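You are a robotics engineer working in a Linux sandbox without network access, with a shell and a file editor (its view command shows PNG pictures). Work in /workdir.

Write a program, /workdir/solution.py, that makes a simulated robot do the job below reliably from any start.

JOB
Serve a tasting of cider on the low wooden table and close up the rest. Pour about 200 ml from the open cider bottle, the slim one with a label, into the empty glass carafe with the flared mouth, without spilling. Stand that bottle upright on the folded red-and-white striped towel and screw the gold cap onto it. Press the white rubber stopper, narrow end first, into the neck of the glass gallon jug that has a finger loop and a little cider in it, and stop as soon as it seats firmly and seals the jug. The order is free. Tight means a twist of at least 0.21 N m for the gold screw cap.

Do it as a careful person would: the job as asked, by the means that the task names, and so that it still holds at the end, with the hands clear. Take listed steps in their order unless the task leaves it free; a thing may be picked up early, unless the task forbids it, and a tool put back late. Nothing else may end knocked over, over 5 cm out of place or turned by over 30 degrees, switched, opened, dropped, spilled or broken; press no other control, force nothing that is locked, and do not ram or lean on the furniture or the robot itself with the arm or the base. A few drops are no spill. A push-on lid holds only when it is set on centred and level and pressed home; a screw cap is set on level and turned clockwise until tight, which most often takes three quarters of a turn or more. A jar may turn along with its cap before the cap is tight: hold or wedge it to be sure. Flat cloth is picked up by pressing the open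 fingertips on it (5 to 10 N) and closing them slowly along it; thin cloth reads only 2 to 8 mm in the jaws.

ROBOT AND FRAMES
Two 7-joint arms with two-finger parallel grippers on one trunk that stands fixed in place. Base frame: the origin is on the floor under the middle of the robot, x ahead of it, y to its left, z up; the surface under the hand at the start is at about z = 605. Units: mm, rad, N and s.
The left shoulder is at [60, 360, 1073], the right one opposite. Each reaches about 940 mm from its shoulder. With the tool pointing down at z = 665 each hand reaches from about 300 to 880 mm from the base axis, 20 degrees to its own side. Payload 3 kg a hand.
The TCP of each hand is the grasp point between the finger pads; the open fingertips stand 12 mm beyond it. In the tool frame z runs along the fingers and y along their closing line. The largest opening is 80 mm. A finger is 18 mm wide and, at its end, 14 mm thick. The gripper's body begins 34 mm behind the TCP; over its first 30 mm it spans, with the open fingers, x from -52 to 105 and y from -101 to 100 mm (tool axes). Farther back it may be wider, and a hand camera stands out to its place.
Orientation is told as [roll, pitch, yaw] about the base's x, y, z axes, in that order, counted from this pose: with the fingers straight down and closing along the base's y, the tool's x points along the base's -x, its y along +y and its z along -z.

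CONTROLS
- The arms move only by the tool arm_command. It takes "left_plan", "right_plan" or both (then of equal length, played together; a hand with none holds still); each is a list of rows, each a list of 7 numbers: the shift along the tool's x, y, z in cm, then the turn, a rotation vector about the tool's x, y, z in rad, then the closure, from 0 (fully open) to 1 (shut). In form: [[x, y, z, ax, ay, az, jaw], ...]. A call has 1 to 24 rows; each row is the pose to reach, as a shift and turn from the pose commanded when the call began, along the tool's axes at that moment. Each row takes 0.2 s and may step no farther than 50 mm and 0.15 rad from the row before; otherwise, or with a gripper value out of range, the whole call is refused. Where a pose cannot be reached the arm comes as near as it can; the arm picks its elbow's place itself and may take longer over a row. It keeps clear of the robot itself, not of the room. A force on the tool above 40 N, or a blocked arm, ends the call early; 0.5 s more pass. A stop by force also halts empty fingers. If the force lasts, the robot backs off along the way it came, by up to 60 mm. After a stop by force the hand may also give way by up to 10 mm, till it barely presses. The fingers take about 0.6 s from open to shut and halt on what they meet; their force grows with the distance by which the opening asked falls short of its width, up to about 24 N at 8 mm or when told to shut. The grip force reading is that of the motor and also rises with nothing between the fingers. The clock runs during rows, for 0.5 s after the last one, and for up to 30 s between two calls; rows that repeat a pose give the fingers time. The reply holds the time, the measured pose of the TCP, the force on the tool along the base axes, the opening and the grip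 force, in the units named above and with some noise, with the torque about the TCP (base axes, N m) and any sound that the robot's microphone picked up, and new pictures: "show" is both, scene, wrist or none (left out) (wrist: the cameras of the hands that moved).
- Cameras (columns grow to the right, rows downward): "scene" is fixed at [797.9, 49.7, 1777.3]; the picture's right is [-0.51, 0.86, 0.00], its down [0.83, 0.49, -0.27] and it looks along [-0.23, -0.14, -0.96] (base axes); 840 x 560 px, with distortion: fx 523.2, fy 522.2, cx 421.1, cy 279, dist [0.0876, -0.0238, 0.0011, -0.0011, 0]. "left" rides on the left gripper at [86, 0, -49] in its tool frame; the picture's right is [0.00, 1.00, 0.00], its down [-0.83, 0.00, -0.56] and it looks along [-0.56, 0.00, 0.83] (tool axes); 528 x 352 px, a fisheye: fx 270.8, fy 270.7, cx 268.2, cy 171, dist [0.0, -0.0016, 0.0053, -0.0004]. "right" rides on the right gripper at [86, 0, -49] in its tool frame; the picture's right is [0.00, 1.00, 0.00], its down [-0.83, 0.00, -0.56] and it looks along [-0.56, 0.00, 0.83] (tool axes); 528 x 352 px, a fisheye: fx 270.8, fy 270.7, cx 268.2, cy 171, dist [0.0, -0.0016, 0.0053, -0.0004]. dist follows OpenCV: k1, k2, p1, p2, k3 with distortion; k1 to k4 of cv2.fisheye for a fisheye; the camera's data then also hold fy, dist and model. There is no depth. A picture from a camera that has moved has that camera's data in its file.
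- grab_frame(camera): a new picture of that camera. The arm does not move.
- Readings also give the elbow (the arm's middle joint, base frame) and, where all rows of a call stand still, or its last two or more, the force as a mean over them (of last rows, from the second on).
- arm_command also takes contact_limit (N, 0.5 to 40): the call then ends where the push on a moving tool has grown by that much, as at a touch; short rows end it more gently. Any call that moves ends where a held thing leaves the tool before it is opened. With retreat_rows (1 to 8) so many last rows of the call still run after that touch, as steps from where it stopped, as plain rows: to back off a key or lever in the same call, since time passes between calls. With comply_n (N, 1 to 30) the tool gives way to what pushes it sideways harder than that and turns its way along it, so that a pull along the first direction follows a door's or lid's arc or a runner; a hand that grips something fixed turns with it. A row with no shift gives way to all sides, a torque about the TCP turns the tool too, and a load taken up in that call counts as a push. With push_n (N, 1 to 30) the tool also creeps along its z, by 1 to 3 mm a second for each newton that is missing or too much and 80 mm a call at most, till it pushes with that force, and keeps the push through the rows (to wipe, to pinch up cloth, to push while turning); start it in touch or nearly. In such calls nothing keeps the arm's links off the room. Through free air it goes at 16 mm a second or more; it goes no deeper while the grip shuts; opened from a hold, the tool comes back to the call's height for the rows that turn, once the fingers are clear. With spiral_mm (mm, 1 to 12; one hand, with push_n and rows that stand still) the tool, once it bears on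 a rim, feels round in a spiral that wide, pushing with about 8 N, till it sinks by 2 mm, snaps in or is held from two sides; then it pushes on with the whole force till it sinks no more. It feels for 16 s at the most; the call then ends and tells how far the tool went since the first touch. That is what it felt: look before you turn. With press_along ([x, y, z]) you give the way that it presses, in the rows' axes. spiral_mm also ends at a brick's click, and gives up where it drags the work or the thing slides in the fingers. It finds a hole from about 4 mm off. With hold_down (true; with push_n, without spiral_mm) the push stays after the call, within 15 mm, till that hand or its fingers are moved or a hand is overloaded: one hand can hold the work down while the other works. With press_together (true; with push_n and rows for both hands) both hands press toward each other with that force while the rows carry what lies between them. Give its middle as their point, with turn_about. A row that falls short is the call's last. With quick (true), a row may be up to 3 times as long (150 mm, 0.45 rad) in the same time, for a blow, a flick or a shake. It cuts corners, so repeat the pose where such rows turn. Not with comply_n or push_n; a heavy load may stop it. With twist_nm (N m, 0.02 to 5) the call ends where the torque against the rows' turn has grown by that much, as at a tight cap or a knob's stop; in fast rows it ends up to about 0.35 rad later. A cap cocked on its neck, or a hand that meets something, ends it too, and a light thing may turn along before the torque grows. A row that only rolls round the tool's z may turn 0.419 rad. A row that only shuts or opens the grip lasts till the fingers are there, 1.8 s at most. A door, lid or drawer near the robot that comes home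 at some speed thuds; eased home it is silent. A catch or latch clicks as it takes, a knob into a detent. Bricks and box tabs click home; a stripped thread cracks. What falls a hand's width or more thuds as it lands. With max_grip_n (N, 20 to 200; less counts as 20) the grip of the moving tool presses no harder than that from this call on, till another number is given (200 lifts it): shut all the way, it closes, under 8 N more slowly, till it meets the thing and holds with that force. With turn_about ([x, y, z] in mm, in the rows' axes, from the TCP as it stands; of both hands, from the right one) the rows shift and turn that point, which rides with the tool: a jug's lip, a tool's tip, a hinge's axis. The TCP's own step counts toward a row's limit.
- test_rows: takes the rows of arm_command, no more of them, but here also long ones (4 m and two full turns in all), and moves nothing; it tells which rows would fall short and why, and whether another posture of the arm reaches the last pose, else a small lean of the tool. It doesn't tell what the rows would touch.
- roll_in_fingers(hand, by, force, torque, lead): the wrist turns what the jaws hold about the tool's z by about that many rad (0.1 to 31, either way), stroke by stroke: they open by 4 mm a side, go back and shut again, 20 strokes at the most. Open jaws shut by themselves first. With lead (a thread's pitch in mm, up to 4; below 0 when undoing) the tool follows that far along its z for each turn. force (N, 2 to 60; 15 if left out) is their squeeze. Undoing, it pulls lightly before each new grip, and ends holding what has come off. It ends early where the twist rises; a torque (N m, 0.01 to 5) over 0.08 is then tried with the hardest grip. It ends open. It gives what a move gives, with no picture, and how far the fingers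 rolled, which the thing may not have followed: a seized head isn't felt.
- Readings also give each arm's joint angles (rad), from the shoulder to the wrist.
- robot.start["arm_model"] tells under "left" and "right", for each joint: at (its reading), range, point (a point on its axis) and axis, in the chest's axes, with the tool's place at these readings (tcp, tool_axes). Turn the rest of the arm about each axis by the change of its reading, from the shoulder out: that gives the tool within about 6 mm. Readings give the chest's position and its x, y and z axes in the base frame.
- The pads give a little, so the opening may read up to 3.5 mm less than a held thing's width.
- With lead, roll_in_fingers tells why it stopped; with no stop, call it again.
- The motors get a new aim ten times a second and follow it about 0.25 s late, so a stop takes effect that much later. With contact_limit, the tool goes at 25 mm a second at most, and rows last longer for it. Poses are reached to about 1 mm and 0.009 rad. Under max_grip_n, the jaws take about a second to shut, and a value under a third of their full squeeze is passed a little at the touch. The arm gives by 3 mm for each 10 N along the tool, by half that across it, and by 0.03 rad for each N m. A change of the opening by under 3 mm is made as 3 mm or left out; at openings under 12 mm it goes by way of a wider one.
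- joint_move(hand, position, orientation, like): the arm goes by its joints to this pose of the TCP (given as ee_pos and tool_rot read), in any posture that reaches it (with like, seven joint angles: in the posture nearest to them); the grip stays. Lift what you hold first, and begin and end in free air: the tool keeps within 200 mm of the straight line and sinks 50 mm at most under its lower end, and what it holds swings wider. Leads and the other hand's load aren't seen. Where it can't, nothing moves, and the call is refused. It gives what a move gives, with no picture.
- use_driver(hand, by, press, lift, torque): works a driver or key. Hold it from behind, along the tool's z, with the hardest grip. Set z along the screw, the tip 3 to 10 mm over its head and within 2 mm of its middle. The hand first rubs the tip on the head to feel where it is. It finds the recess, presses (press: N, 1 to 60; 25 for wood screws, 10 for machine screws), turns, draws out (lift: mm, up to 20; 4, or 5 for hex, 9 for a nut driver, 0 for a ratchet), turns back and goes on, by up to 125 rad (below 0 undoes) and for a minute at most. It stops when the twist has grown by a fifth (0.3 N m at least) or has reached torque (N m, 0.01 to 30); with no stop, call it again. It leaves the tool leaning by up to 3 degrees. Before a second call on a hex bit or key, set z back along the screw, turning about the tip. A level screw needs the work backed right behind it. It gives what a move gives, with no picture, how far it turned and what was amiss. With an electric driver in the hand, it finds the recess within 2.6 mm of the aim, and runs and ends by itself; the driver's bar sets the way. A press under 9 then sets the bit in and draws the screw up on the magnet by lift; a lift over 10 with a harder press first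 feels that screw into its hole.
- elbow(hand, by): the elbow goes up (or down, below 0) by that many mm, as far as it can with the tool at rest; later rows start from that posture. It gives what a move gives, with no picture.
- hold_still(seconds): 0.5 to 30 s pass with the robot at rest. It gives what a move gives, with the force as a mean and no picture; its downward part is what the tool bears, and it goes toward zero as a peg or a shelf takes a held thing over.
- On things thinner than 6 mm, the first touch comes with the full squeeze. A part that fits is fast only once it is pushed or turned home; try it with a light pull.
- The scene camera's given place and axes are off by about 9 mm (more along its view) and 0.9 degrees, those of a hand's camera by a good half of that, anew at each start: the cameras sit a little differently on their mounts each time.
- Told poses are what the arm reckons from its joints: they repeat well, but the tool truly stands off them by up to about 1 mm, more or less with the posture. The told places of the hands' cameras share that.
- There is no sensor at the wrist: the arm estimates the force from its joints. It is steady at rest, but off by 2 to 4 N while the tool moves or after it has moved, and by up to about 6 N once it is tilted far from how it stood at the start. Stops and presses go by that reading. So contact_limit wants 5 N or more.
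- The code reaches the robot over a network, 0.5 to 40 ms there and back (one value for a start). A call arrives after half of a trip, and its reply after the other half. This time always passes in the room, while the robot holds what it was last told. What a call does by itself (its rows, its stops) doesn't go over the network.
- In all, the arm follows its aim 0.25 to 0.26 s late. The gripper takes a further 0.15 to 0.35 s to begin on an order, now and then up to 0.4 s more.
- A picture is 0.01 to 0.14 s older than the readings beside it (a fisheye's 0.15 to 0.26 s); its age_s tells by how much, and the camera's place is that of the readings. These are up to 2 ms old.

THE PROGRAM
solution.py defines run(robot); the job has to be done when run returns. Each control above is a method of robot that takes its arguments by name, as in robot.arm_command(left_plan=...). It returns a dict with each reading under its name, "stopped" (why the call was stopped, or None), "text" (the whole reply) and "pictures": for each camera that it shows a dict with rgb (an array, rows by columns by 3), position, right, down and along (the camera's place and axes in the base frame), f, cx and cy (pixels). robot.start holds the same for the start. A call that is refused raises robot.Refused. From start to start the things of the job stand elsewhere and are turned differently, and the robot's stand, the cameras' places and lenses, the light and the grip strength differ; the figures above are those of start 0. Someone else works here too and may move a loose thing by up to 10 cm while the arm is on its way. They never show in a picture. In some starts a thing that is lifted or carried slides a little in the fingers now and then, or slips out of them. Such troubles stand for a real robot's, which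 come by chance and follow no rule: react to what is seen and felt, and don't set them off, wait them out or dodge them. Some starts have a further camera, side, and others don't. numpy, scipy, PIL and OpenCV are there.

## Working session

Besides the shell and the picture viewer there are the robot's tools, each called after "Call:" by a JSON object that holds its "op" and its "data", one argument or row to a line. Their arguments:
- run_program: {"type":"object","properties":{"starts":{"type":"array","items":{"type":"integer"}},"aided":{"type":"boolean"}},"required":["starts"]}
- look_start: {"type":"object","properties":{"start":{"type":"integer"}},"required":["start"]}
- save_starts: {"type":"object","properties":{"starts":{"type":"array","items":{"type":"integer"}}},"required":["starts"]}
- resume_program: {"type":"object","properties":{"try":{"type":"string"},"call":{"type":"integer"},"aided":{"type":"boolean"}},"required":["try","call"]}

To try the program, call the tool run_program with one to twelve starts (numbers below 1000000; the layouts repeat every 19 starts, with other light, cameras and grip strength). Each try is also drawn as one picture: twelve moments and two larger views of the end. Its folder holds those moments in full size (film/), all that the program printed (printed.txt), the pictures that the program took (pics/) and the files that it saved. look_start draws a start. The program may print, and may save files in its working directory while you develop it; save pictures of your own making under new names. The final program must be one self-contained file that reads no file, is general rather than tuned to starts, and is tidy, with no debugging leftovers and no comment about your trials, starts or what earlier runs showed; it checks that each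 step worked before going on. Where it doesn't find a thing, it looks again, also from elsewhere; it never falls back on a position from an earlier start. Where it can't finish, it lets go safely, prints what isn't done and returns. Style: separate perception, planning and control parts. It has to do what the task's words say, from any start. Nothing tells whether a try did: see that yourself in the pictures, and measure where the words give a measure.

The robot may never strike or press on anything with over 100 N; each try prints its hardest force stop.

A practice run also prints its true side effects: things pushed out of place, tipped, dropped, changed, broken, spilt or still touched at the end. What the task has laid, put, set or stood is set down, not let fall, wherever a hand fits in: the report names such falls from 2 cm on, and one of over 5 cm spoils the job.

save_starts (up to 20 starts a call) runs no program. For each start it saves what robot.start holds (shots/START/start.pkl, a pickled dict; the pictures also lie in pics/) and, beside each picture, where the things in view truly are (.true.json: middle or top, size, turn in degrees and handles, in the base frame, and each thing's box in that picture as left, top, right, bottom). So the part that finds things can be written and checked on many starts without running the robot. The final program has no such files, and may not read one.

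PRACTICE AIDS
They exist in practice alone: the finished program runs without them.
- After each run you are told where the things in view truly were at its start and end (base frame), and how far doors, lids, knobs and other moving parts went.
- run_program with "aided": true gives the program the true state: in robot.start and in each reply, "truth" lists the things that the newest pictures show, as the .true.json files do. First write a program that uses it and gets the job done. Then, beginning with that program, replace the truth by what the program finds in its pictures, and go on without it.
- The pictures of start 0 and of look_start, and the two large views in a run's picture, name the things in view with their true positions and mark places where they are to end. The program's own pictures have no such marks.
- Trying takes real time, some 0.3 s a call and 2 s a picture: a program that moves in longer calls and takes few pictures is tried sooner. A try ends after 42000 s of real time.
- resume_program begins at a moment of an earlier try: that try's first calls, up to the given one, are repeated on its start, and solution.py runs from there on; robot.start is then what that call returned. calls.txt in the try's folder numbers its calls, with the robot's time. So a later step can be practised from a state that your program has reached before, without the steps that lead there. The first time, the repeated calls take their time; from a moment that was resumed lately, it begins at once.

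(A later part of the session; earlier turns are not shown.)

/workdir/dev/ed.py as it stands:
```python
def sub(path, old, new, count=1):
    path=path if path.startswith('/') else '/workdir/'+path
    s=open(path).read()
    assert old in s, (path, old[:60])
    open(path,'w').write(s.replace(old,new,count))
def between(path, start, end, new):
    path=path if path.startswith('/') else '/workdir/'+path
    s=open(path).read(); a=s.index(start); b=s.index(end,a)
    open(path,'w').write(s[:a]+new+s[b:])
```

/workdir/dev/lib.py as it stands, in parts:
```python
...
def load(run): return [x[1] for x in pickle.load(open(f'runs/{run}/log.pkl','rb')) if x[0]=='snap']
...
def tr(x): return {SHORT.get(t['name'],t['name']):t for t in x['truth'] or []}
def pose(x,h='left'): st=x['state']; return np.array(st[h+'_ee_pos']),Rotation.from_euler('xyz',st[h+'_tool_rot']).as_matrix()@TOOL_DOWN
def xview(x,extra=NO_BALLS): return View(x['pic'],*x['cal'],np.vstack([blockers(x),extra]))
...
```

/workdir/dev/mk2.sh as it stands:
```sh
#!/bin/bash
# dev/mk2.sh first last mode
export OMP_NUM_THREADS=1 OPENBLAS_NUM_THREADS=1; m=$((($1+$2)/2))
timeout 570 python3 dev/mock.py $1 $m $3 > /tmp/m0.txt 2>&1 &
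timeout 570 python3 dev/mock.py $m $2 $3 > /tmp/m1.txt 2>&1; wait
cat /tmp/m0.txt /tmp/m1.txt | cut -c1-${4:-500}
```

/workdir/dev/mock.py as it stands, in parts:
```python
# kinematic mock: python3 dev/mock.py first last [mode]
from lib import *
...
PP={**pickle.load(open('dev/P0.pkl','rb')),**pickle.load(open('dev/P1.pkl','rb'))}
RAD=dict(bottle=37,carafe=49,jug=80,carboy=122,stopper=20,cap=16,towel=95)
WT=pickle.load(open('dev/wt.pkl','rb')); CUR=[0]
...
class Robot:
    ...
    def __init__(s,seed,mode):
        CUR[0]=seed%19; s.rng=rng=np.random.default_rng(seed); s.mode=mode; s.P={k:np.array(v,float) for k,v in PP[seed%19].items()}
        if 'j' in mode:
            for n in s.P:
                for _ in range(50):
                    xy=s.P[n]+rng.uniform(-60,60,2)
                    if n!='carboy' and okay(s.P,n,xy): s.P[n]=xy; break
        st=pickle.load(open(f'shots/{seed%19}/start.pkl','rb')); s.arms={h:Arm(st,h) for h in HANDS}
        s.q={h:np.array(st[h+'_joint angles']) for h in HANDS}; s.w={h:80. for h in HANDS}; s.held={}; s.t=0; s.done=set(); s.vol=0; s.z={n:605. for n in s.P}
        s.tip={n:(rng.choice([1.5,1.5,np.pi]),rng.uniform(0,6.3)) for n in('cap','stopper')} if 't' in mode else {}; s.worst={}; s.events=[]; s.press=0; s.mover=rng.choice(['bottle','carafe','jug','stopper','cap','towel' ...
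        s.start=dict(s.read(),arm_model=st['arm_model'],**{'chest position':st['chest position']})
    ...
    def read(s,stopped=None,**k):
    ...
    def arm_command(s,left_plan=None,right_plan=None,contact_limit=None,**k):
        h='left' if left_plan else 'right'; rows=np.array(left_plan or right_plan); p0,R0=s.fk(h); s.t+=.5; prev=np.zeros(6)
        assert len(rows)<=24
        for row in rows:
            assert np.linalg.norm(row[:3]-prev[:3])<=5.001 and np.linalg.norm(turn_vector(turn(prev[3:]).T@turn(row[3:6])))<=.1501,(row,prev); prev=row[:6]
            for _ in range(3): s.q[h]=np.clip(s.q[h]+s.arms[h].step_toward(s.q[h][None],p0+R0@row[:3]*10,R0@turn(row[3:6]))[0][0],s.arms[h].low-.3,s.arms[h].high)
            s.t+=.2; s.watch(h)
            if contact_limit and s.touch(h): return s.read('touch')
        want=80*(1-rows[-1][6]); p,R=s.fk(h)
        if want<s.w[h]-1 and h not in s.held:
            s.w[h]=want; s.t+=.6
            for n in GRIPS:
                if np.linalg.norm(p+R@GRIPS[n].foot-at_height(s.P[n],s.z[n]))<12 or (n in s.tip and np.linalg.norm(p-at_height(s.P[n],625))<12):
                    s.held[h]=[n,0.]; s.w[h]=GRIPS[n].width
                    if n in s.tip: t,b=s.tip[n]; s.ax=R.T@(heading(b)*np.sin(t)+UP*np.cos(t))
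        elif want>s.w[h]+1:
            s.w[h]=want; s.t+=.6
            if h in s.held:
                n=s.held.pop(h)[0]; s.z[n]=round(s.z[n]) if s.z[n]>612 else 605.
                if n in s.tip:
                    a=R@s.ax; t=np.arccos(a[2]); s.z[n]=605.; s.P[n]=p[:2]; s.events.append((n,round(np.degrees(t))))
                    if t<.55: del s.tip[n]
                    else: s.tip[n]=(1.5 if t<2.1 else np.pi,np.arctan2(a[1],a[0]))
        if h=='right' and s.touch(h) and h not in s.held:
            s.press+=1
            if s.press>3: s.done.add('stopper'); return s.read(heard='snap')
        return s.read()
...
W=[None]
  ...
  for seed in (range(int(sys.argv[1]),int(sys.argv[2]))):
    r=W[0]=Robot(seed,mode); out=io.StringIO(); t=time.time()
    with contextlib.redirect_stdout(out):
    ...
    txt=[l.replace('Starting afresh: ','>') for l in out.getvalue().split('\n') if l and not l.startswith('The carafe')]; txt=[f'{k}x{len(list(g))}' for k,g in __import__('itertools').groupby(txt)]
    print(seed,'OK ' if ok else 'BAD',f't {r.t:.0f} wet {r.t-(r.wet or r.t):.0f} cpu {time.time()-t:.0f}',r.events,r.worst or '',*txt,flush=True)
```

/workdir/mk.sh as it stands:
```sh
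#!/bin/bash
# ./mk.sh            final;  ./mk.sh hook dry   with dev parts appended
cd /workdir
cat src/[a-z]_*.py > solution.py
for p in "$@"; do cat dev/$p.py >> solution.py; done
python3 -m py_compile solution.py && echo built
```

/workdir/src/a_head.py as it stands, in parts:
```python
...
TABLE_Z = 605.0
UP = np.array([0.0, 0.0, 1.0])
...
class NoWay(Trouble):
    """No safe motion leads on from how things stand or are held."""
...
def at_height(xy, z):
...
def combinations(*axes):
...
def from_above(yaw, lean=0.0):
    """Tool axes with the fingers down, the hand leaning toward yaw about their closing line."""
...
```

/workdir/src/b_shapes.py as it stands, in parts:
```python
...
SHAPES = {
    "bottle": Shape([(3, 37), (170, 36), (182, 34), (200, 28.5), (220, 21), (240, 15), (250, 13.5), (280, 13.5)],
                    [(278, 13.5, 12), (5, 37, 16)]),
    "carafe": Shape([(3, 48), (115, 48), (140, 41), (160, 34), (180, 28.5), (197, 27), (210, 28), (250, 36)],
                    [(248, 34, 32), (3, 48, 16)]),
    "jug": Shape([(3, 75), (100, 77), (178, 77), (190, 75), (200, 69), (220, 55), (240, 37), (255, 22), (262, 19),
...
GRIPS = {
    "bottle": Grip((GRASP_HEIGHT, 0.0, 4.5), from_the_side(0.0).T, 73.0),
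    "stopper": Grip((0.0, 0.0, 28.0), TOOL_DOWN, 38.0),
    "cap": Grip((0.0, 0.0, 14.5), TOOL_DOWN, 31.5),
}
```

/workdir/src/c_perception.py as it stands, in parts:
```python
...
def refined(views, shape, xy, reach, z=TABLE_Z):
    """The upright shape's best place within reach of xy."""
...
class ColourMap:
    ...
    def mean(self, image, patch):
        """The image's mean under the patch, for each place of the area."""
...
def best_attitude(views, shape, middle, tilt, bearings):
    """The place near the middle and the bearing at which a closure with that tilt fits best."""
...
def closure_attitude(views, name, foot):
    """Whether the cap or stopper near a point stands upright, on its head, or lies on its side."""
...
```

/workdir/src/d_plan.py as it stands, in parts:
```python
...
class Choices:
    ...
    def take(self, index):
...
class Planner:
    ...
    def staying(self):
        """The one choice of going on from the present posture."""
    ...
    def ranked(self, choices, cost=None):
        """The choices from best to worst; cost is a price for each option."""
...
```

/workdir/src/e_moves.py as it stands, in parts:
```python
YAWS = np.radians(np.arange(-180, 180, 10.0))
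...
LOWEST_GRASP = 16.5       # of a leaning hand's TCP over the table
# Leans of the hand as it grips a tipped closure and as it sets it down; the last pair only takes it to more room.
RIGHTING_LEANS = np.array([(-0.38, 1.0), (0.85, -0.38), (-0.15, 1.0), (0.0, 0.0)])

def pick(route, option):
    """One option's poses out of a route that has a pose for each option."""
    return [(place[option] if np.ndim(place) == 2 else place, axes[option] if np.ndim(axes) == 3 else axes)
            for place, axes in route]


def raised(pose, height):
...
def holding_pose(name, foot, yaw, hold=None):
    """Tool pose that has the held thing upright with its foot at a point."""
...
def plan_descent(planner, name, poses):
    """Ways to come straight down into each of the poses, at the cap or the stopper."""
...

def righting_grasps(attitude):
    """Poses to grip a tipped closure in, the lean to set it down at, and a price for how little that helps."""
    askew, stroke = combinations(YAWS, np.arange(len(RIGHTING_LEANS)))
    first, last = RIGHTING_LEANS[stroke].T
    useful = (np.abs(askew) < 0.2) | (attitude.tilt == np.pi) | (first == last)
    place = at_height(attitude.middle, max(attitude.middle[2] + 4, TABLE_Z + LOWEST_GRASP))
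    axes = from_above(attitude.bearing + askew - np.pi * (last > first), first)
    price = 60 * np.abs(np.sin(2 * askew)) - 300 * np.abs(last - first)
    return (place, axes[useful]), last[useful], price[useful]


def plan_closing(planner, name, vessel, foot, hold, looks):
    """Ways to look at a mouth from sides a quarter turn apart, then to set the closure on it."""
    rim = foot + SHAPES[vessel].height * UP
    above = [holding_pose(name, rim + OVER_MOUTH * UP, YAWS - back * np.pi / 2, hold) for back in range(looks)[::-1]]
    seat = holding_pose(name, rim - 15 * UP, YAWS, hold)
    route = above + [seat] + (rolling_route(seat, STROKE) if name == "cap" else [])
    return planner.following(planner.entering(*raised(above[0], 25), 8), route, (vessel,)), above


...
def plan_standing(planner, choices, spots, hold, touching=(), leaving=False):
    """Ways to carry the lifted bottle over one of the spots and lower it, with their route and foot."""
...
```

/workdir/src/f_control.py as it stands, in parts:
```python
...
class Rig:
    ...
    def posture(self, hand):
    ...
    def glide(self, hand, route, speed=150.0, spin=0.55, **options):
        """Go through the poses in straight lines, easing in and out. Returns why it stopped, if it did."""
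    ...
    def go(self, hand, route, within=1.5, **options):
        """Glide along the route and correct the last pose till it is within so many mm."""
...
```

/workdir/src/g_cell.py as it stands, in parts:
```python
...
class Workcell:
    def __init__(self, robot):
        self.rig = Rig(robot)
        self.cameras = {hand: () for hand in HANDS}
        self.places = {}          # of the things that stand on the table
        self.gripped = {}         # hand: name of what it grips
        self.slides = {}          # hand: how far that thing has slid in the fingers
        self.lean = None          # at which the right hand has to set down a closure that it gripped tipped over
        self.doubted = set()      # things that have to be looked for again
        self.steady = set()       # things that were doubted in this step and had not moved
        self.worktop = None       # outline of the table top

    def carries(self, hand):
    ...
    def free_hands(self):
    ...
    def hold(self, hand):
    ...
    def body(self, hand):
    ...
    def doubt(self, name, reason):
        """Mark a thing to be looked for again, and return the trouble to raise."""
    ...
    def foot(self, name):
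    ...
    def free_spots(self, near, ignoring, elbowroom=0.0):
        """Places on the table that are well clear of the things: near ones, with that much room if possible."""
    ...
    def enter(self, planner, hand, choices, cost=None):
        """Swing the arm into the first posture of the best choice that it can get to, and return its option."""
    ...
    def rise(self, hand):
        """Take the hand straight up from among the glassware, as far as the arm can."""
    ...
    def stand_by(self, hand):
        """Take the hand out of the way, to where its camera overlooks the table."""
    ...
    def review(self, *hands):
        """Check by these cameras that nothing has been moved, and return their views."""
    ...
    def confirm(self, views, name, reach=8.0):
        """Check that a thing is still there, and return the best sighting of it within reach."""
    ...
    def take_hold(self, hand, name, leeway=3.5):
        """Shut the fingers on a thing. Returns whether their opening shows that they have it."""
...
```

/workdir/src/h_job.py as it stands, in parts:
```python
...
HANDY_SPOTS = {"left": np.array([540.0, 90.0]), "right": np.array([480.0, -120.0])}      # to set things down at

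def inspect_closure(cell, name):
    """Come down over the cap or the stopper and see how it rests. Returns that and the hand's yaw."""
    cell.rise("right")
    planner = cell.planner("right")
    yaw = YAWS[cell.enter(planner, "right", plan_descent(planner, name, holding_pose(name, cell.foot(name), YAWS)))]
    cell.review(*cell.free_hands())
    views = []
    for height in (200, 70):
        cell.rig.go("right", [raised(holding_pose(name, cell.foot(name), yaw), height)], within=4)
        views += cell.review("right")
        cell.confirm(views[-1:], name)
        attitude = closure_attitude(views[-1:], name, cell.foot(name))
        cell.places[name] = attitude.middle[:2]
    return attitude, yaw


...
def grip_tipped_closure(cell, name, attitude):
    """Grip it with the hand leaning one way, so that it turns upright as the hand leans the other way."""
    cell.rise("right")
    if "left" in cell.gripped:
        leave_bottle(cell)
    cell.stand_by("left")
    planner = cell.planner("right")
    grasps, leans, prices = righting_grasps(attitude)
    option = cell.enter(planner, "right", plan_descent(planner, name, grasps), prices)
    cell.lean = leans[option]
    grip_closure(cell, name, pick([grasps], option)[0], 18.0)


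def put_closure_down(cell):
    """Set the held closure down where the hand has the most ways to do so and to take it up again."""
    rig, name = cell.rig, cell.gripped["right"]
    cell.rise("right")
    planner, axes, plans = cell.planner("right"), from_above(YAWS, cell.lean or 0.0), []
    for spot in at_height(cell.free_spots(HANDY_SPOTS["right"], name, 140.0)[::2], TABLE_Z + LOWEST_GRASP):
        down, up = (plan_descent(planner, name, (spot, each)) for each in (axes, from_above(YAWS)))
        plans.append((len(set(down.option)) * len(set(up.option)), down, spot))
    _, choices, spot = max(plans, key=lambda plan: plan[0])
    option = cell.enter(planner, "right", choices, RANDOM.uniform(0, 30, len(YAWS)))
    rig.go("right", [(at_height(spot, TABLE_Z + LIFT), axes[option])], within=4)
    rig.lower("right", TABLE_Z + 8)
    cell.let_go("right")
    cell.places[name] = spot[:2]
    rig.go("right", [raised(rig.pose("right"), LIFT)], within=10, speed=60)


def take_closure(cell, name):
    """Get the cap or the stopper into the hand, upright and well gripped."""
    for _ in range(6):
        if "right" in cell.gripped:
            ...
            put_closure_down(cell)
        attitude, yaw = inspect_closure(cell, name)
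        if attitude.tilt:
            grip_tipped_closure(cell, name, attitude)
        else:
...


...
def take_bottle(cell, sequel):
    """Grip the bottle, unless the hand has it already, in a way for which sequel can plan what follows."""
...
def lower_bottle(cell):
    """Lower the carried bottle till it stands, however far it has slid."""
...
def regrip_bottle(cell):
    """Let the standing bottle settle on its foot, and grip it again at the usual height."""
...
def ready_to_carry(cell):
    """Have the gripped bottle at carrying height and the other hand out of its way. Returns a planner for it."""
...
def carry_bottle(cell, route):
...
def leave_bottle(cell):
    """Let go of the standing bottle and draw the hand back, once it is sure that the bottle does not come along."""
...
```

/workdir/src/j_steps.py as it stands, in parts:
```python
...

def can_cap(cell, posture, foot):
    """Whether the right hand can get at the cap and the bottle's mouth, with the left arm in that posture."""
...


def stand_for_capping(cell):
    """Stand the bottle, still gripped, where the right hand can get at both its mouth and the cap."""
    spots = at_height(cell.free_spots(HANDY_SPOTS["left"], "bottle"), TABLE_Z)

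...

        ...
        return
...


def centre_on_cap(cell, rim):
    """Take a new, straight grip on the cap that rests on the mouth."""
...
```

```bash
cd /workdir && ./mk.sh && dev/mk2.sh 100 160 jmso 250 | grep -v "OK .*\] *$" | cut -c1-330
```

```text
built
100 OK  t 312 wet 141 cpu 8 [('moved', np.str_('cap'), 56), 'yaw -120 way -1 off 20 d 278 z 159']  >the cap did not stay in place.x1
101 OK  t 370 wet 217 cpu 13 [('moved', np.str_('bottle'), 39), 'yaw -80 way -1 off 30 d 322 z 197', ('slide', 262)]  >there is no place to cap the bottle.x2
102 OK  t 327 wet 150 cpu 8 [('moved', np.str_('bottle'), 56), 'yaw -160 way -1 off -0 d 278 z 159']  >the bottle did not stay in place.x1
103 OK  t 334 wet 167 cpu 8 [('moved', np.str_('cap'), 56), 'yaw -120 way -1 off -0 d 387 z 172', ('out', 'cap', 227)]  >the cap did not stay in place.x1 >the cap slipped out of the fingers.x1
104 OK  t 326 wet 144 cpu 7 [('moved', np.str_('carafe'), 59), 'yaw -140 way -1 off 20 d 387 z 172']  >the carafe did not stay in place.x1
105 OK  t 326 wet 148 cpu 7 [('moved', np.str_('jug'), 57), 'yaw -140 way -1 off 20 d 278 z 159', ('slide', 215)]  >the jug did not stay in place.x1
106 OK  t 319 wet 142 cpu 8 [('moved', np.str_('stopper'), 57), 'yaw -80 way -1 off 10 d 328 z 165']  >the stopper did not stay in place.x1 >the right arm has no free way to its work.x3
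107 OK  t 383 wet 168 cpu 9 [('out', 'stopper', 68), ('moved', np.str_('carafe'), 150), 'yaw -120 way -1 off -30 d 322 z 197', ('out', 'cap', 276)]  >the stopper slipped out of the fingers.x1 >the carafe did not stay in place.x1 >the cap slipped out 
108 OK  t 324 wet 146 cpu 9 [('moved', np.str_('bottle'), 114), 'yaw -80 way -1 off -0 d 387 z 172']  >the bottle did not stay in place.x1
109 OK  t 310 wet 137 cpu 9 [('moved', np.str_('cap'), 56), 'yaw -80 way -1 off -20 d 328 z 165', ('slide', 193)]  >the cap did not stay in place.x1
110 BAD t 324 wet 198 cpu 11 [('moved', np.str_('bottle'), 56), 'yaw -80 way -1 off 10 d 278 z 159', ('slide', 109), ('slide', 159), ('out', 'cap', 187), ('out', 'cap', 217)]  >the right arm has no free way to its work.x8 Not done: sealing the jug, a
111 OK  t 321 wet 141 cpu 9 [('moved', np.str_('bottle'), 109), 'yaw -140 way -1 off 20 d 278 z 159', ('slide', 213)]  >the bottle did not stay in place.x1
112 OK  t 347 wet 172 cpu 9 [('moved', np.str_('jug'), 57), 'yaw -140 way -1 off -10 d 278 z 159', ('slide', 167), ('out', 'cap', 239)]  >the jug did not stay in place.x1 >the cap slipped out of the fingers.x1
113 OK  t 319 wet 141 cpu 9 [('moved', np.str_('towel'), 117), 'yaw -100 way -1 off -20 d 278 z 159', ('slide', 162)]  >the towel did not stay in place.x1
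114 OK  t 332 wet 146 cpu 10 [('moved', np.str_('towel'), 121), 'yaw -100 way -1 off 20 d 278 z 159', ('slide', 174), ('slide', 196)]  >the right arm has no free way to its work.x2 >the towel did not stay in place.x1
115 BAD t 516 wet 348 cpu 29 [('moved', np.str_('cap'), 55), 'yaw -80 way -1 off -20 d 328 z 165', ('slide', 308)]  >the cap did not stay in place.x1 >there is no place to cap the bottle.x8 Not done: capping the bottle, as there is no place to cap th
116 OK  t 313 wet 142 cpu 10 [('moved', np.str_('cap'), 56), 'yaw -120 way -1 off -10 d 278 z 159', ('slide', 192), ('slide', 293)]  >the cap did not stay in place.x1
117 OK  t 404 wet 216 cpu 11 [('moved', np.str_('bottle'), 112), ('slide', 151), 'yaw -120 way -1 off -0 d 387 z 172', ('out', 'cap', 246), ('out', 'cap', 298)]  >the bottle did not stay in place.x1 >the cap slipped out of the fingers.x2
118 OK  t 320 wet 145 cpu 8 [('moved', np.str_('carafe'), 126), 'yaw -100 way -1 off -20 d 278 z 159', ('slide', 176)]  >the carafe did not stay in place.x1
119 BAD t 269 wet 142 cpu 14 [('moved', np.str_('carafe'), 81), 'yaw -80 way -1 off -10 d 278 z 159', 'yaw -80 way -1 off -0 d 278 z 159']  >the right arm has no free way to its work.x8 Not done: sealing the jug, as the right arm has no free way to i
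120 BAD t 278 wet 146 cpu 10 [('moved', np.str_('cap'), 65), 'yaw -140 way -1 off -40 d 273 z 186']  >the right arm has no free way to its work.x8 Not done: sealing the jug, as the right arm has no free way to its work.x1 >the cap did not stay in pla
121 BAD t 257 wet 137 cpu 12 ['yaw -80 way -1 off 10 d 328 z 165', ('moved', np.str_('stopper'), 84), 'yaw -80 way -1 off 10 d 328 z 165', ('slide', 131)]  >the right arm has no free way to its work.x8 Not done: sealing the jug, as the right arm has 
122 OK  t 305 wet 138 cpu 8 [('moved', np.str_('cap'), 54), 'yaw -80 way -1 off -20 d 328 z 165']  >the cap did not stay in place.x1
123 OK  t 315 wet 141 cpu 9 [('moved', np.str_('cap'), 60), 'yaw -120 way -1 off -20 d 387 z 172', ('slide', 162)]  >the cap did not stay in place.x1
124 OK  t 366 wet 145 cpu 10 [('out', 'stopper', 68), ('moved', np.str_('bottle'), 151), 'yaw -140 way -1 off 0 d 322 z 197', ('slide', 211)]  >the stopper slipped out of the fingers.x1 >the bottle did not stay in place.x1
125 OK  t 316 wet 141 cpu 8 [('moved', np.str_('stopper'), 56), 'yaw -80 way -1 off 30 d 328 z 165']  >the stopper did not stay in place.x1
126 OK  t 360 wet 141 cpu 9 [('out', 'stopper', 68), ('moved', np.str_('towel'), 152), 'yaw -120 way -1 off -10 d 387 z 172']  >the stopper slipped out of the fingers.x1 >the towel did not stay in place.x1
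127 BAD t 277 wet 144 cpu 13 [('moved', np.str_('jug'), 81), 'yaw -100 way -1 off 40 d 387 z 172', 'yaw -160 way -1 off 10 d 278 z 159', ('slide', 117), ('slide', 137), ('slide', 255), ('slide', 261)]  >the right arm has no free way to its work.x8 No
128 BAD t 293 wet 167 cpu 11 [('moved', np.str_('stopper'), 62), 'yaw -80 way -1 off -10 d 387 z 172', ('out', 'cap', 185)]  >the right arm has no free way to its work.x8 Not done: sealing the jug, as the right arm has no free way to its work.x1 >the
129 OK  t 327 wet 144 cpu 11 [('moved', np.str_('bottle'), 111), 'yaw -100 way -1 off 30 d 387 z 172']  >the bottle did not stay in place.x1
130 BAD t 534 wet 349 cpu 37 [('moved', np.str_('bottle'), 115), 'yaw -100 way -1 off -20 d 278 z 159', ('slide', 515), ('slide', 516)]  >the bottle did not stay in place.x1 >there is no place to cap the bottle.x8 Not done: capping the bottle, as the
132 OK  t 314 wet 144 cpu 7 [('moved', np.str_('cap'), 58), 'yaw -140 way -1 off 10 d 278 z 159']  >the cap did not stay in place.x1
133 BAD t 130 wet 0 cpu 4 [('moved', np.str_('jug'), 55)]  >the jug did not stay in place.x1 >there is no way to take the bottle.x8 Not done: serving the tasting, as there is no way to take the bottle.x1 >there is no way to take the bottle.x8 Not don
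134 OK  t 341 wet 170 cpu 8 [('moved', np.str_('cap'), 55), 'yaw -100 way -1 off -0 d 278 z 159', ('slide', 162), ('out', 'cap', 231)]  >the cap did not stay in place.x1 >the cap slipped out of the fingers.x1
135 OK  t 313 wet 142 cpu 8 [('moved', np.str_('stopper'), 56), 'yaw -120 way -1 off -10 d 387 z 172', ('slide', 161), ('slide', 192)]  >the stopper did not stay in place.x1
137 OK  t 365 wet 168 cpu 9 [('moved', np.str_('jug'), 59), ('slide', 162), 'yaw -140 way -1 off 20 d 278 z 159', ('out', 'cap', 257)]  >the jug did not stay in place.x1 >the cap slipped out of the fingers.x1
138 BAD t 249 wet 149 cpu 8 ['yaw -80 way -1 off -10 d 278 z 159', ('slide', 104), ('moved', np.str_('towel'), 213), ('slide', 233)]  >the right arm has no free way to its work.x8 Not done: sealing the jug, as the right arm has no free way to its wor
139 BAD t 485 wet 352 cpu 50 [('moved', np.str_('jug'), 86), 'yaw -140 way -1 off -30 d 273 z 186', 'yaw -140 way -1 off 10 d 278 z 159', ('slide', 166)]  >the right arm has no free way to its work.x8 Not done: sealing the jug, as the right arm has n
140 OK  t 301 wet 148 cpu 8 ['yaw -80 way -1 off 10 d 387 z 172', ('moved', np.str_('towel'), 267)]  >the towel did not stay in place.x1
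141 OK  t 341 wet 174 cpu 9 [('moved', np.str_('stopper'), 54), 'yaw -140 way -1 off 20 d 278 z 159', ('slide', 151), ('slide', 165), ('out', 'cap', 228)]  >the stopper did not stay in place.x1 >the cap slipped out of the fingers.x1
142 OK  t 318 wet 139 cpu 8 [('moved', np.str_('cap'), 55), ('slide', 144), 'yaw -80 way -1 off 20 d 328 z 165']  >the cap did not stay in place.x1
143 OK  t 318 wet 142 cpu 9 [('moved', np.str_('carafe'), 57), 'yaw -60 way -1 off -20 d 273 z 186', ('slide', 166)]  >the carafe did not stay in place.x1
144 OK  t 318 wet 135 cpu 9 [('moved', np.str_('jug'), 60), 'yaw -80 way -1 off 20 d 278 z 159', ('slide', 183), ('slide', 298)]  >the jug did not stay in place.x1
145 OK  t 363 wet 183 cpu 9 [('moved', np.str_('jug'), 57), 'yaw -120 way -1 off -20 d 387 z 172', ('slide', 194), ('out', 'cap', 240)]  >the jug did not stay in place.x1 >the cap slipped out of the fingers.x1
146 BAD t 347 wet 139 cpu 9 [('moved', np.str_('stopper'), 56), ('out', 'stopper', 91), ('out', 'stopper', 124), ('out', 'stopper', 149), 'yaw -120 way -1 off -30 d 387 z 172', ('slide', 216), ('slide', 325)]  >the stopper did not stay in place.x1 >t
147 OK  t 313 wet 137 cpu 9 [('moved', np.str_('jug'), 54), 'yaw -80 way -1 off -0 d 387 z 172', ('slide', 291)]  >the jug did not stay in place.x1
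149 OK  t 314 wet 142 cpu 9 [('moved', np.str_('stopper'), 56), 'yaw -140 way -1 off 20 d 278 z 159', ('slide', 163), ('slide', 186)]  >the stopper did not stay in place.x1
150 OK  t 330 wet 145 cpu 9 [('moved', np.str_('bottle'), 114), 'yaw -140 way -1 off -10 d 278 z 159', ('slide', 218)]  >the bottle did not stay in place.x1
151 OK  t 317 wet 138 cpu 10 [('moved', np.str_('towel'), 117), 'yaw -140 way -1 off 10 d 328 z 165', ('slide', 201), ('slide', 299)]  >the towel did not stay in place.x1
152 OK  t 424 wet 181 cpu 17 [('moved', np.str_('jug'), 56), ('out', 'stopper', 93), ('out', 'stopper', 124), 'yaw -100 way -1 off 20 d 278 z 159', ('slide', 249), ('slide', 403)]  >the jug did not stay in place.x1 >the stopper slipped out of the fin
153 OK  t 316 wet 141 cpu 7 [('moved', np.str_('carafe'), 59), 'yaw -80 way -1 off -20 d 278 z 159']  >the carafe did not stay in place.x1
154 OK  t 302 wet 143 cpu 9 [('moved', np.str_('stopper'), 54), 'yaw -120 way -1 off -10 d 387 z 172', ('slide', 163), ('slide', 282)]  >the stopper did not stay in place.x1
155 OK  t 386 wet 220 cpu 11 [('moved', np.str_('stopper'), 56), 'yaw -140 way -1 off 10 d 278 z 159', ('out', 'cap', 226), ('out', 'cap', 254), ('out', 'cap', 281), ('slide', 367)]  >the stopper did not stay in place.x1 >the cap slipped out of the f
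156 OK  t 315 wet 144 cpu 9 [('moved', np.str_('cap'), 57), 'yaw -140 way -1 off 10 d 278 z 159', ('slide', 189)]  >the cap did not stay in place.x1
157 BAD t 264 wet 143 cpu 10 [('moved', np.str_('bottle'), 58), 'yaw -80 way -1 off -20 d 278 z 159', ('slide', 116), ('slide', 135)]  >the right arm has no free way to its work.x8 Not done: sealing the jug, as the right arm has no free way to its wo
158 OK  t 343 wet 172 cpu 9 [('moved', np.str_('towel'), 59), 'yaw -80 way -1 off 20 d 278 z 159', ('out', 'cap', 232), ('slide', 322)]  >the towel did not stay in place.x1 >the cap slipped out of the fingers.x1
159 BAD t 259 wet 138 cpu 9 [('moved', np.str_('towel'), 62), 'yaw -100 way -1 off 20 d 387 z 172', ('slide', 142)]  >the right arm has no free way to its work.x8 Not done: sealing the jug, as the right arm has no free way to its work.x1 >the towel d
```

```bash
cd /workdir && cat > dev/z3.py <<'EOF'
exec(open('dev/lib.py').read())
for s in range(104,116):
    row=[]
    for x in load(f'019_start{s}'):
        if x['cam']=='right' and 'take_closure' in x['tag'] and 'review' in x['tag'] and pose(x,'right')[0][2]<900:
            n='stopper' if 'stopper_jug' in x['tag'] else 'cap'; t=tr(x).get(n)
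            if not t: continue
            v=xview(x); foot=at_height(x['places'][n],605); sh=SHAPES[n]; t0=time.process_time()
            a=closure_attitude([v],n,foot); dt=time.process_time()-t0
            sc=[best_attitude([v],sh,foot+sh.height/2*UP,k,np.zeros(1)).score for k in(0,np.pi)]+[best_attitude([v],sh,foot+sh.radii.mean()*UP,np.arctan2(sh.height,np.ptp(sh.radii)),np.radians(np.arange(0,360,15.))).score]
            r=refined([v],sh,foot[:2],13.)
            print(s,x['n'],n,round(pose(x,'right')[0][2]),'true tilt',t['tilt'],'est',np.degrees([a.tilt,a.bearing]).round(),'err',(a.middle-t['centre'])[:2],(r.xy-t['centre'][:2]),np.array(sc),f'{dt:.2f}s')
EOF
OMP_NUM_THREADS=1 timeout 550 python3 dev/z3.py
```

```text
104 43 stopper 833 true tilt 0 est [ 0. -8.] err [ 0.  -0.5] [ 0.   -0.54] [0.79 0.49 0.46] 0.22s
104 46 stopper 703 true tilt 0 est [ 0. 11.] err [-0.5  -1.54] [-0.25 -1.64] [0.78 0.39 0.42] 0.20s
104 164 cap 820 true tilt 0 est [0. 8.] err [ 1. -2.] [ 1.11 -2.25] [0.71 0.71 0.32] 0.19s
104 167 cap 690 true tilt 0 est [  0. -11.] err [ 0.61 -2.25] [ 0.61 -2.25] [0.69 0.71 0.41] 0.20s
105 42 stopper 833 true tilt 0 est [ 0. -4.] err [-0.5 -1.5] [-0.25 -1.39] [0.79 0.46 0.43] 0.22s
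105 45 stopper 703 true tilt 0 est [0. 8.] err [-0.75 -1.39] [-0.75 -1.39] [0.77 0.34 0.38] 0.22s
105 169 cap 819 true tilt 0 est [0. 4.] err [-1. -1.] [-0.86 -1.11] [0.75 0.75 0.36] 0.20s
105 172 cap 690 true tilt 0 est [0. 8.] err [-0.36 -0.61] [-0.36 -0.36] [0.72 0.73 0.48] 0.21s
106 44 stopper 834 true tilt 0 est [0. 0.] err [ 0.  -0.5] [ 0.   -0.64] [0.76 0.41 0.39] 0.22s
106 47 stopper 703 true tilt 0 est [0. 4.] err [-0.5   0.36] [-0.5   0.36] [0.67 0.31 0.39] 0.22s
106 159 cap 820 true tilt 0 est [ 0. 11.] err [0.5 0. ] [0.5  0.25] [0.68 0.69 0.31] 0.19s
106 162 cap 690 true tilt 0 est [  0. -11.] err [-0.5  -0.25] [-0.25  0.  ] [0.64 0.65 0.39] 0.19s
107 42 stopper 833 true tilt 0 est [0. 8.] err [ 0.5 -0.5] [ 0.5  -0.75] [0.81 0.48 0.43] 0.20s
107 45 stopper 703 true tilt 0 est [  0. -11.] err [-0.5  -0.75] [-0.25 -1.  ] [0.78 0.36 0.42] 0.21s
107 170 cap 820 true tilt 0 est [ 0. -4.] err [0.5 0. ] [0.5  0.25] [0.73 0.74 0.38] 0.19s
107 173 cap 689 true tilt 0 est [0. 4.] err [ 0.5  -0.25] [0.5 0. ] [0.74 0.73 0.48] 0.19s
108 43 stopper 832 true tilt 0 est [ 0. 11.] err [-0.5 -0.5] [-0.39 -0.64] [0.72 0.39 0.42] 0.21s
108 46 stopper 703 true tilt 0 est [ 0. -4.] err [-0.39 -0.14] [-0.64  0.11] [0.71 0.31 0.4 ] 0.21s
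108 173 cap 820 true tilt 0 est [  0. -11.] err [0.5 0. ] [0.5 0. ] [0.71 0.72 0.37] 0.19s
108 176 cap 690 true tilt 0 est [0. 8.] err [0.5 0.5] [0.75 0.5 ] [0.69 0.7  0.46] 0.19s
109 43 stopper 833 true tilt 0 est [ 0. -8.] err [ 0. -1.] [-0.25 -1.14] [0.75 0.36 0.35] 0.21s
109 46 stopper 703 true tilt 0 est [0. 0.] err [-0.25 -0.14] [-0.25 -0.14] [0.73 0.31 0.44] 0.21s
109 160 cap 820 true tilt 0 est [ 0. -8.] err [0. 1.] [0.   0.75] [0.75 0.75 0.4 ] 0.19s
109 163 cap 689 true tilt 0 est [  0. -11.] err [ 0.   -0.75] [ 0.25 -0.61] [0.77 0.78 0.48] 0.19s
110 42 stopper 833 true tilt 0 est [0. 0.] err [ 0.  -0.5] [-0.25 -0.64] [0.79 0.52 0.45] 0.21s
110 45 stopper 703 true tilt 0 est [ 0. -4.] err [-0.75 -1.64] [-0.5  -1.39] [0.79 0.37 0.42] 0.21s
110 235 cap 819 true tilt 0 est [0. 0.] err [ 0.  -0.5] [-0.25 -0.5 ] [0.75 0.75 0.39] 0.20s
110 238 cap 690 true tilt 0 est [0. 0.] err [-1.25 -1.5 ] [-1.25 -1.25] [0.73 0.74 0.49] 0.20s
111 42 stopper 833 true tilt 0 est [ 0. -4.] err [0. 0.] [0.   0.11] [0.78 0.44 0.41] 0.22s
111 45 stopper 703 true tilt 0 est [  0. -11.] err [ 0.   -0.89] [-0.25 -0.64] [0.76 0.32 0.37] 0.22s
111 185 cap 820 true tilt 0 est [ 0. 11.] err [-0.5  0.5] [-0.25  0.25] [0.71 0.71 0.35] 0.19s
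111 188 cap 690 true tilt 0 est [0. 4.] err [0.25 0.25] [0. 0.] [0.66 0.66 0.43] 0.19s
112 42 stopper 833 true tilt 0 est [0. 8.] err [0.5 0. ] [ 0.5  -0.14] [0.79 0.46 0.42] 0.22s
112 45 stopper 703 true tilt 0 est [0. 4.] err [ 0.   -0.64] [-0.25 -0.89] [0.77 0.35 0.45] 0.21s
112 166 cap 820 true tilt 0 est [0. 4.] err [ 1. -1.] [ 1.36 -1.36] [0.75 0.75 0.31] 0.19s
112 169 cap 689 true tilt 0 est [0. 4.] err [-0.14 -0.86] [ 0.   -0.61] [0.71 0.71 0.43] 0.20s
113 42 stopper 833 true tilt 0 est [ 0. -8.] err [ 0.  -0.5] [ 0.11 -0.39] [0.77 0.45 0.42] 0.22s
113 45 stopper 703 true tilt 0 est [  0. -11.] err [-0.39 -0.39] [-0.39 -0.64] [0.76 0.34 0.39] 0.21s
113 166 cap 820 true tilt 0 est [0. 8.] err [0.5 0. ] [ 0.25 -0.25] [0.69 0.7  0.35] 0.19s
113 169 cap 689 true tilt 0 est [ 0. -8.] err [-0.25 -0.75] [-0.25 -0.75] [0.69 0.7  0.42] 0.19s
114 42 stopper 833 true tilt 0 est [ 0. -8.] err [-0.5  0. ] [-0.25 -0.14] [0.78 0.48 0.45] 0.21s
114 45 stopper 703 true tilt 0 est [ 0. 11.] err [-1.25 -0.64] [-1.   -0.89] [0.73 0.33 0.41] 0.21s
114 166 cap 820 true tilt 0 est [ 0. -8.] err [-0.5  0. ] [-0.75 -0.25] [0.69 0.7  0.35] 0.19s
114 169 cap 689 true tilt 0 est [ 0. -8.] err [-0.25  0.25] [0. 0.] [0.69 0.69 0.46] 0.20s
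115 42 stopper 834 true tilt 0 est [0. 4.] err [ 0.  -0.5] [ 0.   -0.39] [0.79 0.45 0.41] 0.22s
115 45 stopper 702 true tilt 0 est [  0. -11.] err [-0.5  -0.89] [-0.25 -0.89] [0.74 0.34 0.4 ] 0.22s
115 66 stopper 833 true tilt 86 est [ 83. 135.] err [-1.8  0.4] [0.27 0.83] [0.59 0.4  0.67] 0.21s
115 69 stopper 703 true tilt 86 est [ 83. 135.] err [-1.73  0.33] [-0.73  0.83] [0.38 0.29 0.61] 0.21s
115 302 cap 819 true tilt 0 est [ 0. -4.] err [ 0.5 -0.5] [ 0.5  -0.25] [0.69 0.7  0.34] 0.19s
115 316 cap 819 true tilt 0 est [0. 8.] err [0.5 0. ] [0.5 0. ] [0.72 0.72 0.36] 0.19s
115 319 cap 690 true tilt 0 est [ 0. 11.] err [0.5 0. ] [0.5 0. ] [0.7  0.69 0.43] 0.19s
```

```bash
cd /workdir && cat > dev/z4.py <<'EOF'
from mock import *
names=['jug','carafe','bottle','towel','stopper','cap','carboy']
for s in range(19):
    P={k:np.array(v,float) for k,v in PP[s].items()}; o=P['stopper']-[430,-130]
    print(s,o.round(),*[f"{n[:3]}{(P[n]-o).round().astype(int).tolist()}" for n in names[:4]], 'wt',np.round(WT[s].reshape(-1,2).min(0)-o),np.round(WT[s].reshape(-1,2).max(0)-o))
for i,a in enumerate(names):
    print(a,*[f"{b}:{np.sort([np.linalg.norm(np.subtract(PP[s][a],PP[s][b]))-RAD[a]-RAD[b] for s in range(19)])[:3].round()}" for b in names[i+1:]])
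EOF
OMP_NUM_THREADS=1 python3 dev/z4.py
```

```text
0 [ 1. -0.] jug[466, -342] car[627, -2] bot[742, 26] tow[805, 204] wt [ 349. -440.] [1079.  340.]
1 [1. 1.] jug[442, -335] car[732, -54] bot[569, -50] tow[733, 255] wt [ 349. -431.] [1079.  339.]
2 [ 0. 51.] jug[683, -297] car[717, -10] bot[483, 106] tow[798, 185] wt [ 360. -431.] [1080.  339.]
3 [ 1. -1.] jug[647, -347] car[636, -90] bot[610, 247] tow[833, 189] wt [ 349. -429.] [1079.  341.]
4 [ 0. -0.] jug[685, -188] car[654, -3] bot[562, 259] tow[842, 204] wt [ 350. -430.] [1080.  350.]
5 [-49.  50.] jug[443, -302] car[718, -35] bot[420, 131] tow[863, 182] wt [ 359. -430.] [1099.  340.]
6 [ 0. -1.] jug[551, -336] car[564, -143] bot[523, -32] tow[594, 117] wt [ 360. -429.] [1080.  341.]
7 [-49.  -0.] jug[448, -299] car[594, 8] bot[578, 142] tow[855, 180] wt [ 359. -430.] [1099.  340.]
8 [49. -1.] jug[669, -328] car[604, -63] bot[475, 179] tow[721, 269] wt [ 351. -429.] [1031.  341.]
9 [-48. -50.] jug[669, -353] car[704, -54] bot[455, 113] tow[822, 238] wt [ 348. -430.] [1098.  350.]
10 [ 0. 51.] jug[613, -342] car[572, 6] bot[468, 147] tow[782, 205] wt [ 350. -431.] [1080.  339.]
11 [-49.   0.] jug[553, -257] car[607, -63] bot[486, 131] tow[763, 232] wt [ 359. -430.] [1099.  340.]
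12 [  0. -49.] jug[667, -198] car[725, 40] bot[600, 101] tow[762, 221] wt [ 360. -431.] [1080.  339.]
13 [-49.  50.] jug[597, -162] car[627, 35] bot[470, 153] tow[755, 230] wt [ 359. -430.] [1099.  340.]
14 [ -0. -50.] jug[551, -213] car[723, 4] bot[430, 163] tow[662, 214] wt [ 340. -430.] [1080.  350.]
15 [ 0. -0.] jug[497, -324] car[600, -10] bot[582, 281] tow[806, 168] wt [ 350. -440.] [1080.  350.]
16 [ 0. -0.] jug[656, -214] car[566, -33] bot[574, 239] tow[750, 252] wt [ 350. -430.] [1080.  340.]
17 [-50.  -1.] jug[608, -287] car[562, 45] bot[402, 157] tow[760, 233] wt [ 350. -429.] [1100.  351.]
18 [-49.  -1.] jug[675, -306] car[676, 10] bot[610, 208] tow[811, 205] wt [ 359. -429.] [1099.  341.]
jug carafe:[58. 64. 71.] bottle:[189. 189. 195.] towel:[247. 248. 254.] stopper:[47. 70. 70.] cap:[144. 166. 208.] carboy:[ 88. 110. 123.]
carafe bottle:[33. 33. 49.] towel:[40. 67. 75.] stopper:[ 66.  98. 117.] cap:[47. 59. 66.] carboy:[ 73.  92. 100.]
bottle towel:[33. 45. 57.] stopper:[ 79. 103. 185.] cap:[31. 31. 41.] carboy:[110. 246. 270.]
towel stopper:[182. 300. 365.] cap:[ 57. 170. 250.] carboy:[100. 104. 113.]
stopper cap:[123. 123. 123.] carboy:[394. 394. 395.]
cap carboy:[397. 398. 399.]
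carboy
```

```bash
cd /workdir && python3 - <<'EOF'
exec(open('/workdir/dev/ed.py').read())
sub('dev/mock.py',"        st=pickle.load(open(f'shots","""        if 'r' in mode:
            o=s.P['stopper']-[430,-130]; BOX=dict(jug=(435,690,-355,-155),carafe=(555,740,-145,50),bottle=(395,745,-50,285),towel=(590,865,115,275))
            while True:
                for n,b in BOX.items(): s.P[n]=np.array([rng.uniform(*b[:2]),rng.uniform(*b[2:])])+o
                if all(np.linalg.norm(s.P[n]-q)>RAD[n]+RAD[k]+30 for n in BOX for k,q in s.P.items() if k!=n): break
        st=pickle.load(open(f'shots""")
sub('dev/mock.py',"    print(seed,'OK ' if ok","    if not ok or txt or 'v' in mode or r.worst: print(seed,'OK ' if ok")
sub('dev/mock.py',"    r=W[0]=Robot(seed,mode); out=","    r=W[0]=Robot(seed,mode); lib.RANDOM=np.random.default_rng(0); out=")
sub('dev/mock.py',"r.events,r.worst or ''","[e for e in r.events if 'v' in mode or e[0]!='y'],r.worst or ''")
EOF
dev/mk2.sh 200 320 r 300
```

```text
206 BAD t 241 wet 140 cpu 6 []  >the right arm has no free way to its work.x8 Not done: sealing the jug, as the right arm has no free way to its work.x1
209 BAD t 240 wet 141 cpu 5 []  >the right arm has no free way to its work.x8 Not done: sealing the jug, as the right arm has no free way to its work.x1
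215 BAD t 504 wet 349 cpu 35 []  >there is no place to cap the bottle.x8 Not done: capping the bottle, as there is no place to cap the bottle.x1
230 OK  t 338 wet 185 cpu 12 []  >there is no place to cap the bottle.x1
238 BAD t 240 wet 140 cpu 7 []  >the right arm has no free way to its work.x8 Not done: sealing the jug, as the right arm has no free way to its work.x1
260 BAD t 233 wet 135 cpu 8 []  >the right arm has no free way to its work.x8 Not done: sealing the jug, as the right arm has no free way to its work.x1
271 BAD t 240 wet 141 cpu 7 []  >the right arm has no free way to its work.x8 Not done: sealing the jug, as the right arm has no free way to its work.x1
275 BAD t 236 wet 137 cpu 7 []  >the right arm has no free way to its work.x8 Not done: sealing the jug, as the right arm has no free way to its work.x1
283 BAD t 506 wet 350 cpu 42 []  >there is no place to cap the bottle.x8 Not done: capping the bottle, as there is no place to cap the bottle.x1
290 BAD t 246 wet 145 cpu 7 []  >the right arm has no free way to its work.x8 Not done: sealing the jug, as the right arm has no free way to its work.x1
291 BAD t 239 wet 137 cpu 5 []  >the right arm has no free way to its work.x8 Not done: sealing the jug, as the right arm has no free way to its work.x1
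```

```bash
cd /workdir && python3 - <<'EOF'
exec(open('/workdir/dev/ed.py').read())
between('src/e_moves.py','def righting_grasps','def plan_closing','''def moving_grasps(attitude):
    """Poses to grip a tipped or cramped closure in, the lean to set it down at, and a price for how little that helps."""
    askew, pair = combinations(YAWS, np.arange(len(MOVING_LEANS)))
    first, last = MOVING_LEANS[pair].T
    useful = (first == last) | (attitude.tilt == np.pi) | (attitude.tilt > 0) & (np.abs(askew) < 0.2)
    place = at_height(attitude.middle, max(attitude.middle[2] + 4, TABLE_Z + LOWEST_GRASP))
    axes = from_above(attitude.bearing + askew - np.pi * (last > first), first)
    price = 60 * np.abs(np.sin(2 * askew) * np.sin(attitude.tilt)) + 20 * np.abs(first) - 300 * np.abs(last - first)
    return (place, axes[useful]), last[useful], price[useful]


''')
between('src/e_moves.py','# Leans of the hand as','\n\n\ndef pick','''LEANS = (0.0, -0.38, 0.45, 0.85)          # of a hand that comes down on a closure; farther, it would meet the table
# Leans as the hand grips a closure and as it sets it down: pairs that turn it up, and pairs that only move it.
MOVING_LEANS = np.array([(-0.38, 1.0), (0.85, -0.38), (-0.15, 1.0), *zip(LEANS, LEANS)])''')
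between('src/h_job.py','def inspect_closure','def put_closure_down','''def clear_left_hand(cell):
    if "left" in cell.gripped:
        leave_bottle(cell)
    cell.stand_by("left")


def inspect_closure(cell, name):
    """Come down over the cap or the stopper and see how it rests. Returns that, and the hand's yaw and lean."""
    cell.rise("right")
    planner, (yaws, leans) = cell.planner("right"), combinations(YAWS, LEANS)
    axes = from_above(yaws, leans)

    def over(height):
        return cell.foot(name) + (GRIPS[name].foot[2] + height) * UP

    option = cell.enter(planner, "right", plan_descent(planner, name, (over(0), axes)), 200.0 * (leans != 0))
    cell.review(*cell.free_hands())
    for height in (200, 70):
        cell.rig.go("right", [(over(height), axes[option])], within=4)
        views = cell.review("right")
        cell.confirm(views, name)
        attitude = closure_attitude(views, name, cell.foot(name))
        cell.places[name] = attitude.middle[:2]
    return attitude, yaws[option], leans[option]


def grip_closure(cell, name, grasp, leeway):
    cell.rig.go("right", [raised(grasp, 35)], within=0.8)
    if cell.rig.glide("right", [grasp], speed=25, contact_limit=7) or not cell.take_hold("right", name, leeway):
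        raise cell.doubt(name, f"the fingers missed the {name}")


def grip_awkward_closure(cell, name, attitude):
    """Grip it with a leaning hand, so as to set it down with more room around it, and upright if it is not."""
    cell.rise("right")
    clear_left_hand(cell)
    planner = cell.planner("right")
    grasps, leans, prices = moving_grasps(attitude)
    option = cell.enter(planner, "right", plan_descent(planner, name, grasps), prices)
    cell.lean = leans[option]
    grip_closure(cell, name, pick([grasps], option)[0], 18.0)


''')
sub('src/h_job.py','''        attitude, yaw = inspect_closure(cell, name)
        if attitude.tilt:
            grip_tipped_closure(cell, name, attitude)''','''        attitude, yaw, lean = inspect_closure(cell, name)
        if attitude.tilt or lean:
            grip_awkward_closure(cell, name, attitude)''')
sub('src/g_cell.py','a closure that it gripped tipped over','a closure that it holds awkwardly')
between('src/j_steps.py','def can_cap','def centre_on_cap','''def access_for_capping(cell, posture, foot):
    """With the left arm in that posture: 1 if the right hand gets at the bottle's mouth, 2 if at the cap as well."""
    planner = cell.planner("right", other_balls=cell.rig.arms["left"].body(posture))
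    planner.places = [entry for entry in planner.places if entry[0] != "bottle"] + [("bottle", foot)]
    if not len(plan_closing(planner, "cap", "bottle", foot, None, 2)[0]):
        return 0
    return 1 + ("right" in cell.gripped or len(plan_descent(planner, "cap", holding_pose("cap", cell.foot("cap"), YAWS))) > 0)


def stand_for_capping(cell):
    """Stand the bottle, still gripped, where it can be capped. Returns whether the cap can be fetched meanwhile."""
    spots = at_height(cell.free_spots(HANDY_SPOTS["left"], "bottle"), TABLE_Z)

    def plan(planner, choices, hold):
        return plan_standing(planner, choices.take(slice(0, 3)), spots, hold)

    take_bottle(cell, plan)
    access = not cell.carries("left") and access_for_capping(cell, cell.rig.posture("left"), cell.foot("bottle"))
    if access:
        return access == 2
    planner = ready_to_carry(cell)
    choices, route, feet = plan(planner, planner.staying(), cell.hold("left"))
    choices, accesses = planner.ranked(choices, np.linalg.norm(feet[:, :2] - HANDY_SPOTS["left"], axis=1) / 10), []
    while len(accesses) < min(len(choices), 24) and 2 not in accesses:
        accesses.append(access_for_capping(cell, choices.last[len(accesses)], feet[choices.option[len(accesses)]]))
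    if not any(accesses):
        raise NoWay("there is no place to cap the bottle")
    carry_bottle(cell, pick(route, choices.option[np.argmax(accesses)]))
    lower_bottle(cell)
    regrip_bottle(cell)
    return 2 in accesses


''')
sub('src/j_steps.py','''    stand_for_capping(cell)
    take_closure(cell, "cap")''','''    if not stand_for_capping(cell):
        clear_left_hand(cell)
    take_closure(cell, "cap")''')
sub('src/j_steps.py','''    if "left" in cell.gripped:
        leave_bottle(cell)
    cell.stand_by("left")
    views''','''    clear_left_hand(cell)
    views''')
sub('dev/mock.py',"or (n in s.tip and np.linalg.norm(p-at_height(s.P[n],625))<12):","or (n!='bottle' and s.z[n]==605 and np.linalg.norm(p-at_height(s.P[n],625))<12):")
sub('dev/mock.py',"                    if n in s.tip: t,b=s.tip[n];","                    if n!='bottle' and R[2,2]>-.99: s.tip.setdefault(n,(0.,0.))\n                    if n in s.tip: t,b=s.tip[n];")
sub('dev/mock.py',"t=np.arccos(a[2]);","t=np.arccos(min(a[2],1));")
EOF
dev/mk2.sh 200 320 r 300
```

```text
300 OK  t 339 wet 184 cpu 13 []  >there is no place to cap the bottle.x1
```

```bash
cd /workdir && dev/mk2.sh 400 500 rmso 420 | grep -v "^[0-9]* OK" ; grep -c OK /tmp/m0.txt /tmp/m1.txt; grep "{(" /tmp/m0.txt /tmp/m1.txt | cut -c1-300
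```

```text
454 BAD t 347 wet 144 cpu 16 [('moved', np.str_('stopper'), 53), ('out', 'stopper', 90), ('slide', 193)]  >the stopper did not stay in place.x1 >the stopper is not where it was.x1 >the right arm has no free way to its work.x6 Not done: sealing the jug, as the right arm has no free way to its work.x1
484 BAD t 405 wet 137 cpu 16 [('out', 'stopper', 86), ('out', 'stopper', 121), ('stopper', 0), ('moved', np.str_('bottle'), 201), ('slide', 256), ('slide', 274)]  >the stopper did not stay in place.x1 >the stopper slipped out of the fingers.x1 >the stopper was not felt in the neck.x1 >the right arm has no free way to its work.x5 Not done: sealing the jug, as the right arm has no free way to its work.x1 >the bottle di
/tmp/m0.txt:48
/tmp/m1.txt:47
```

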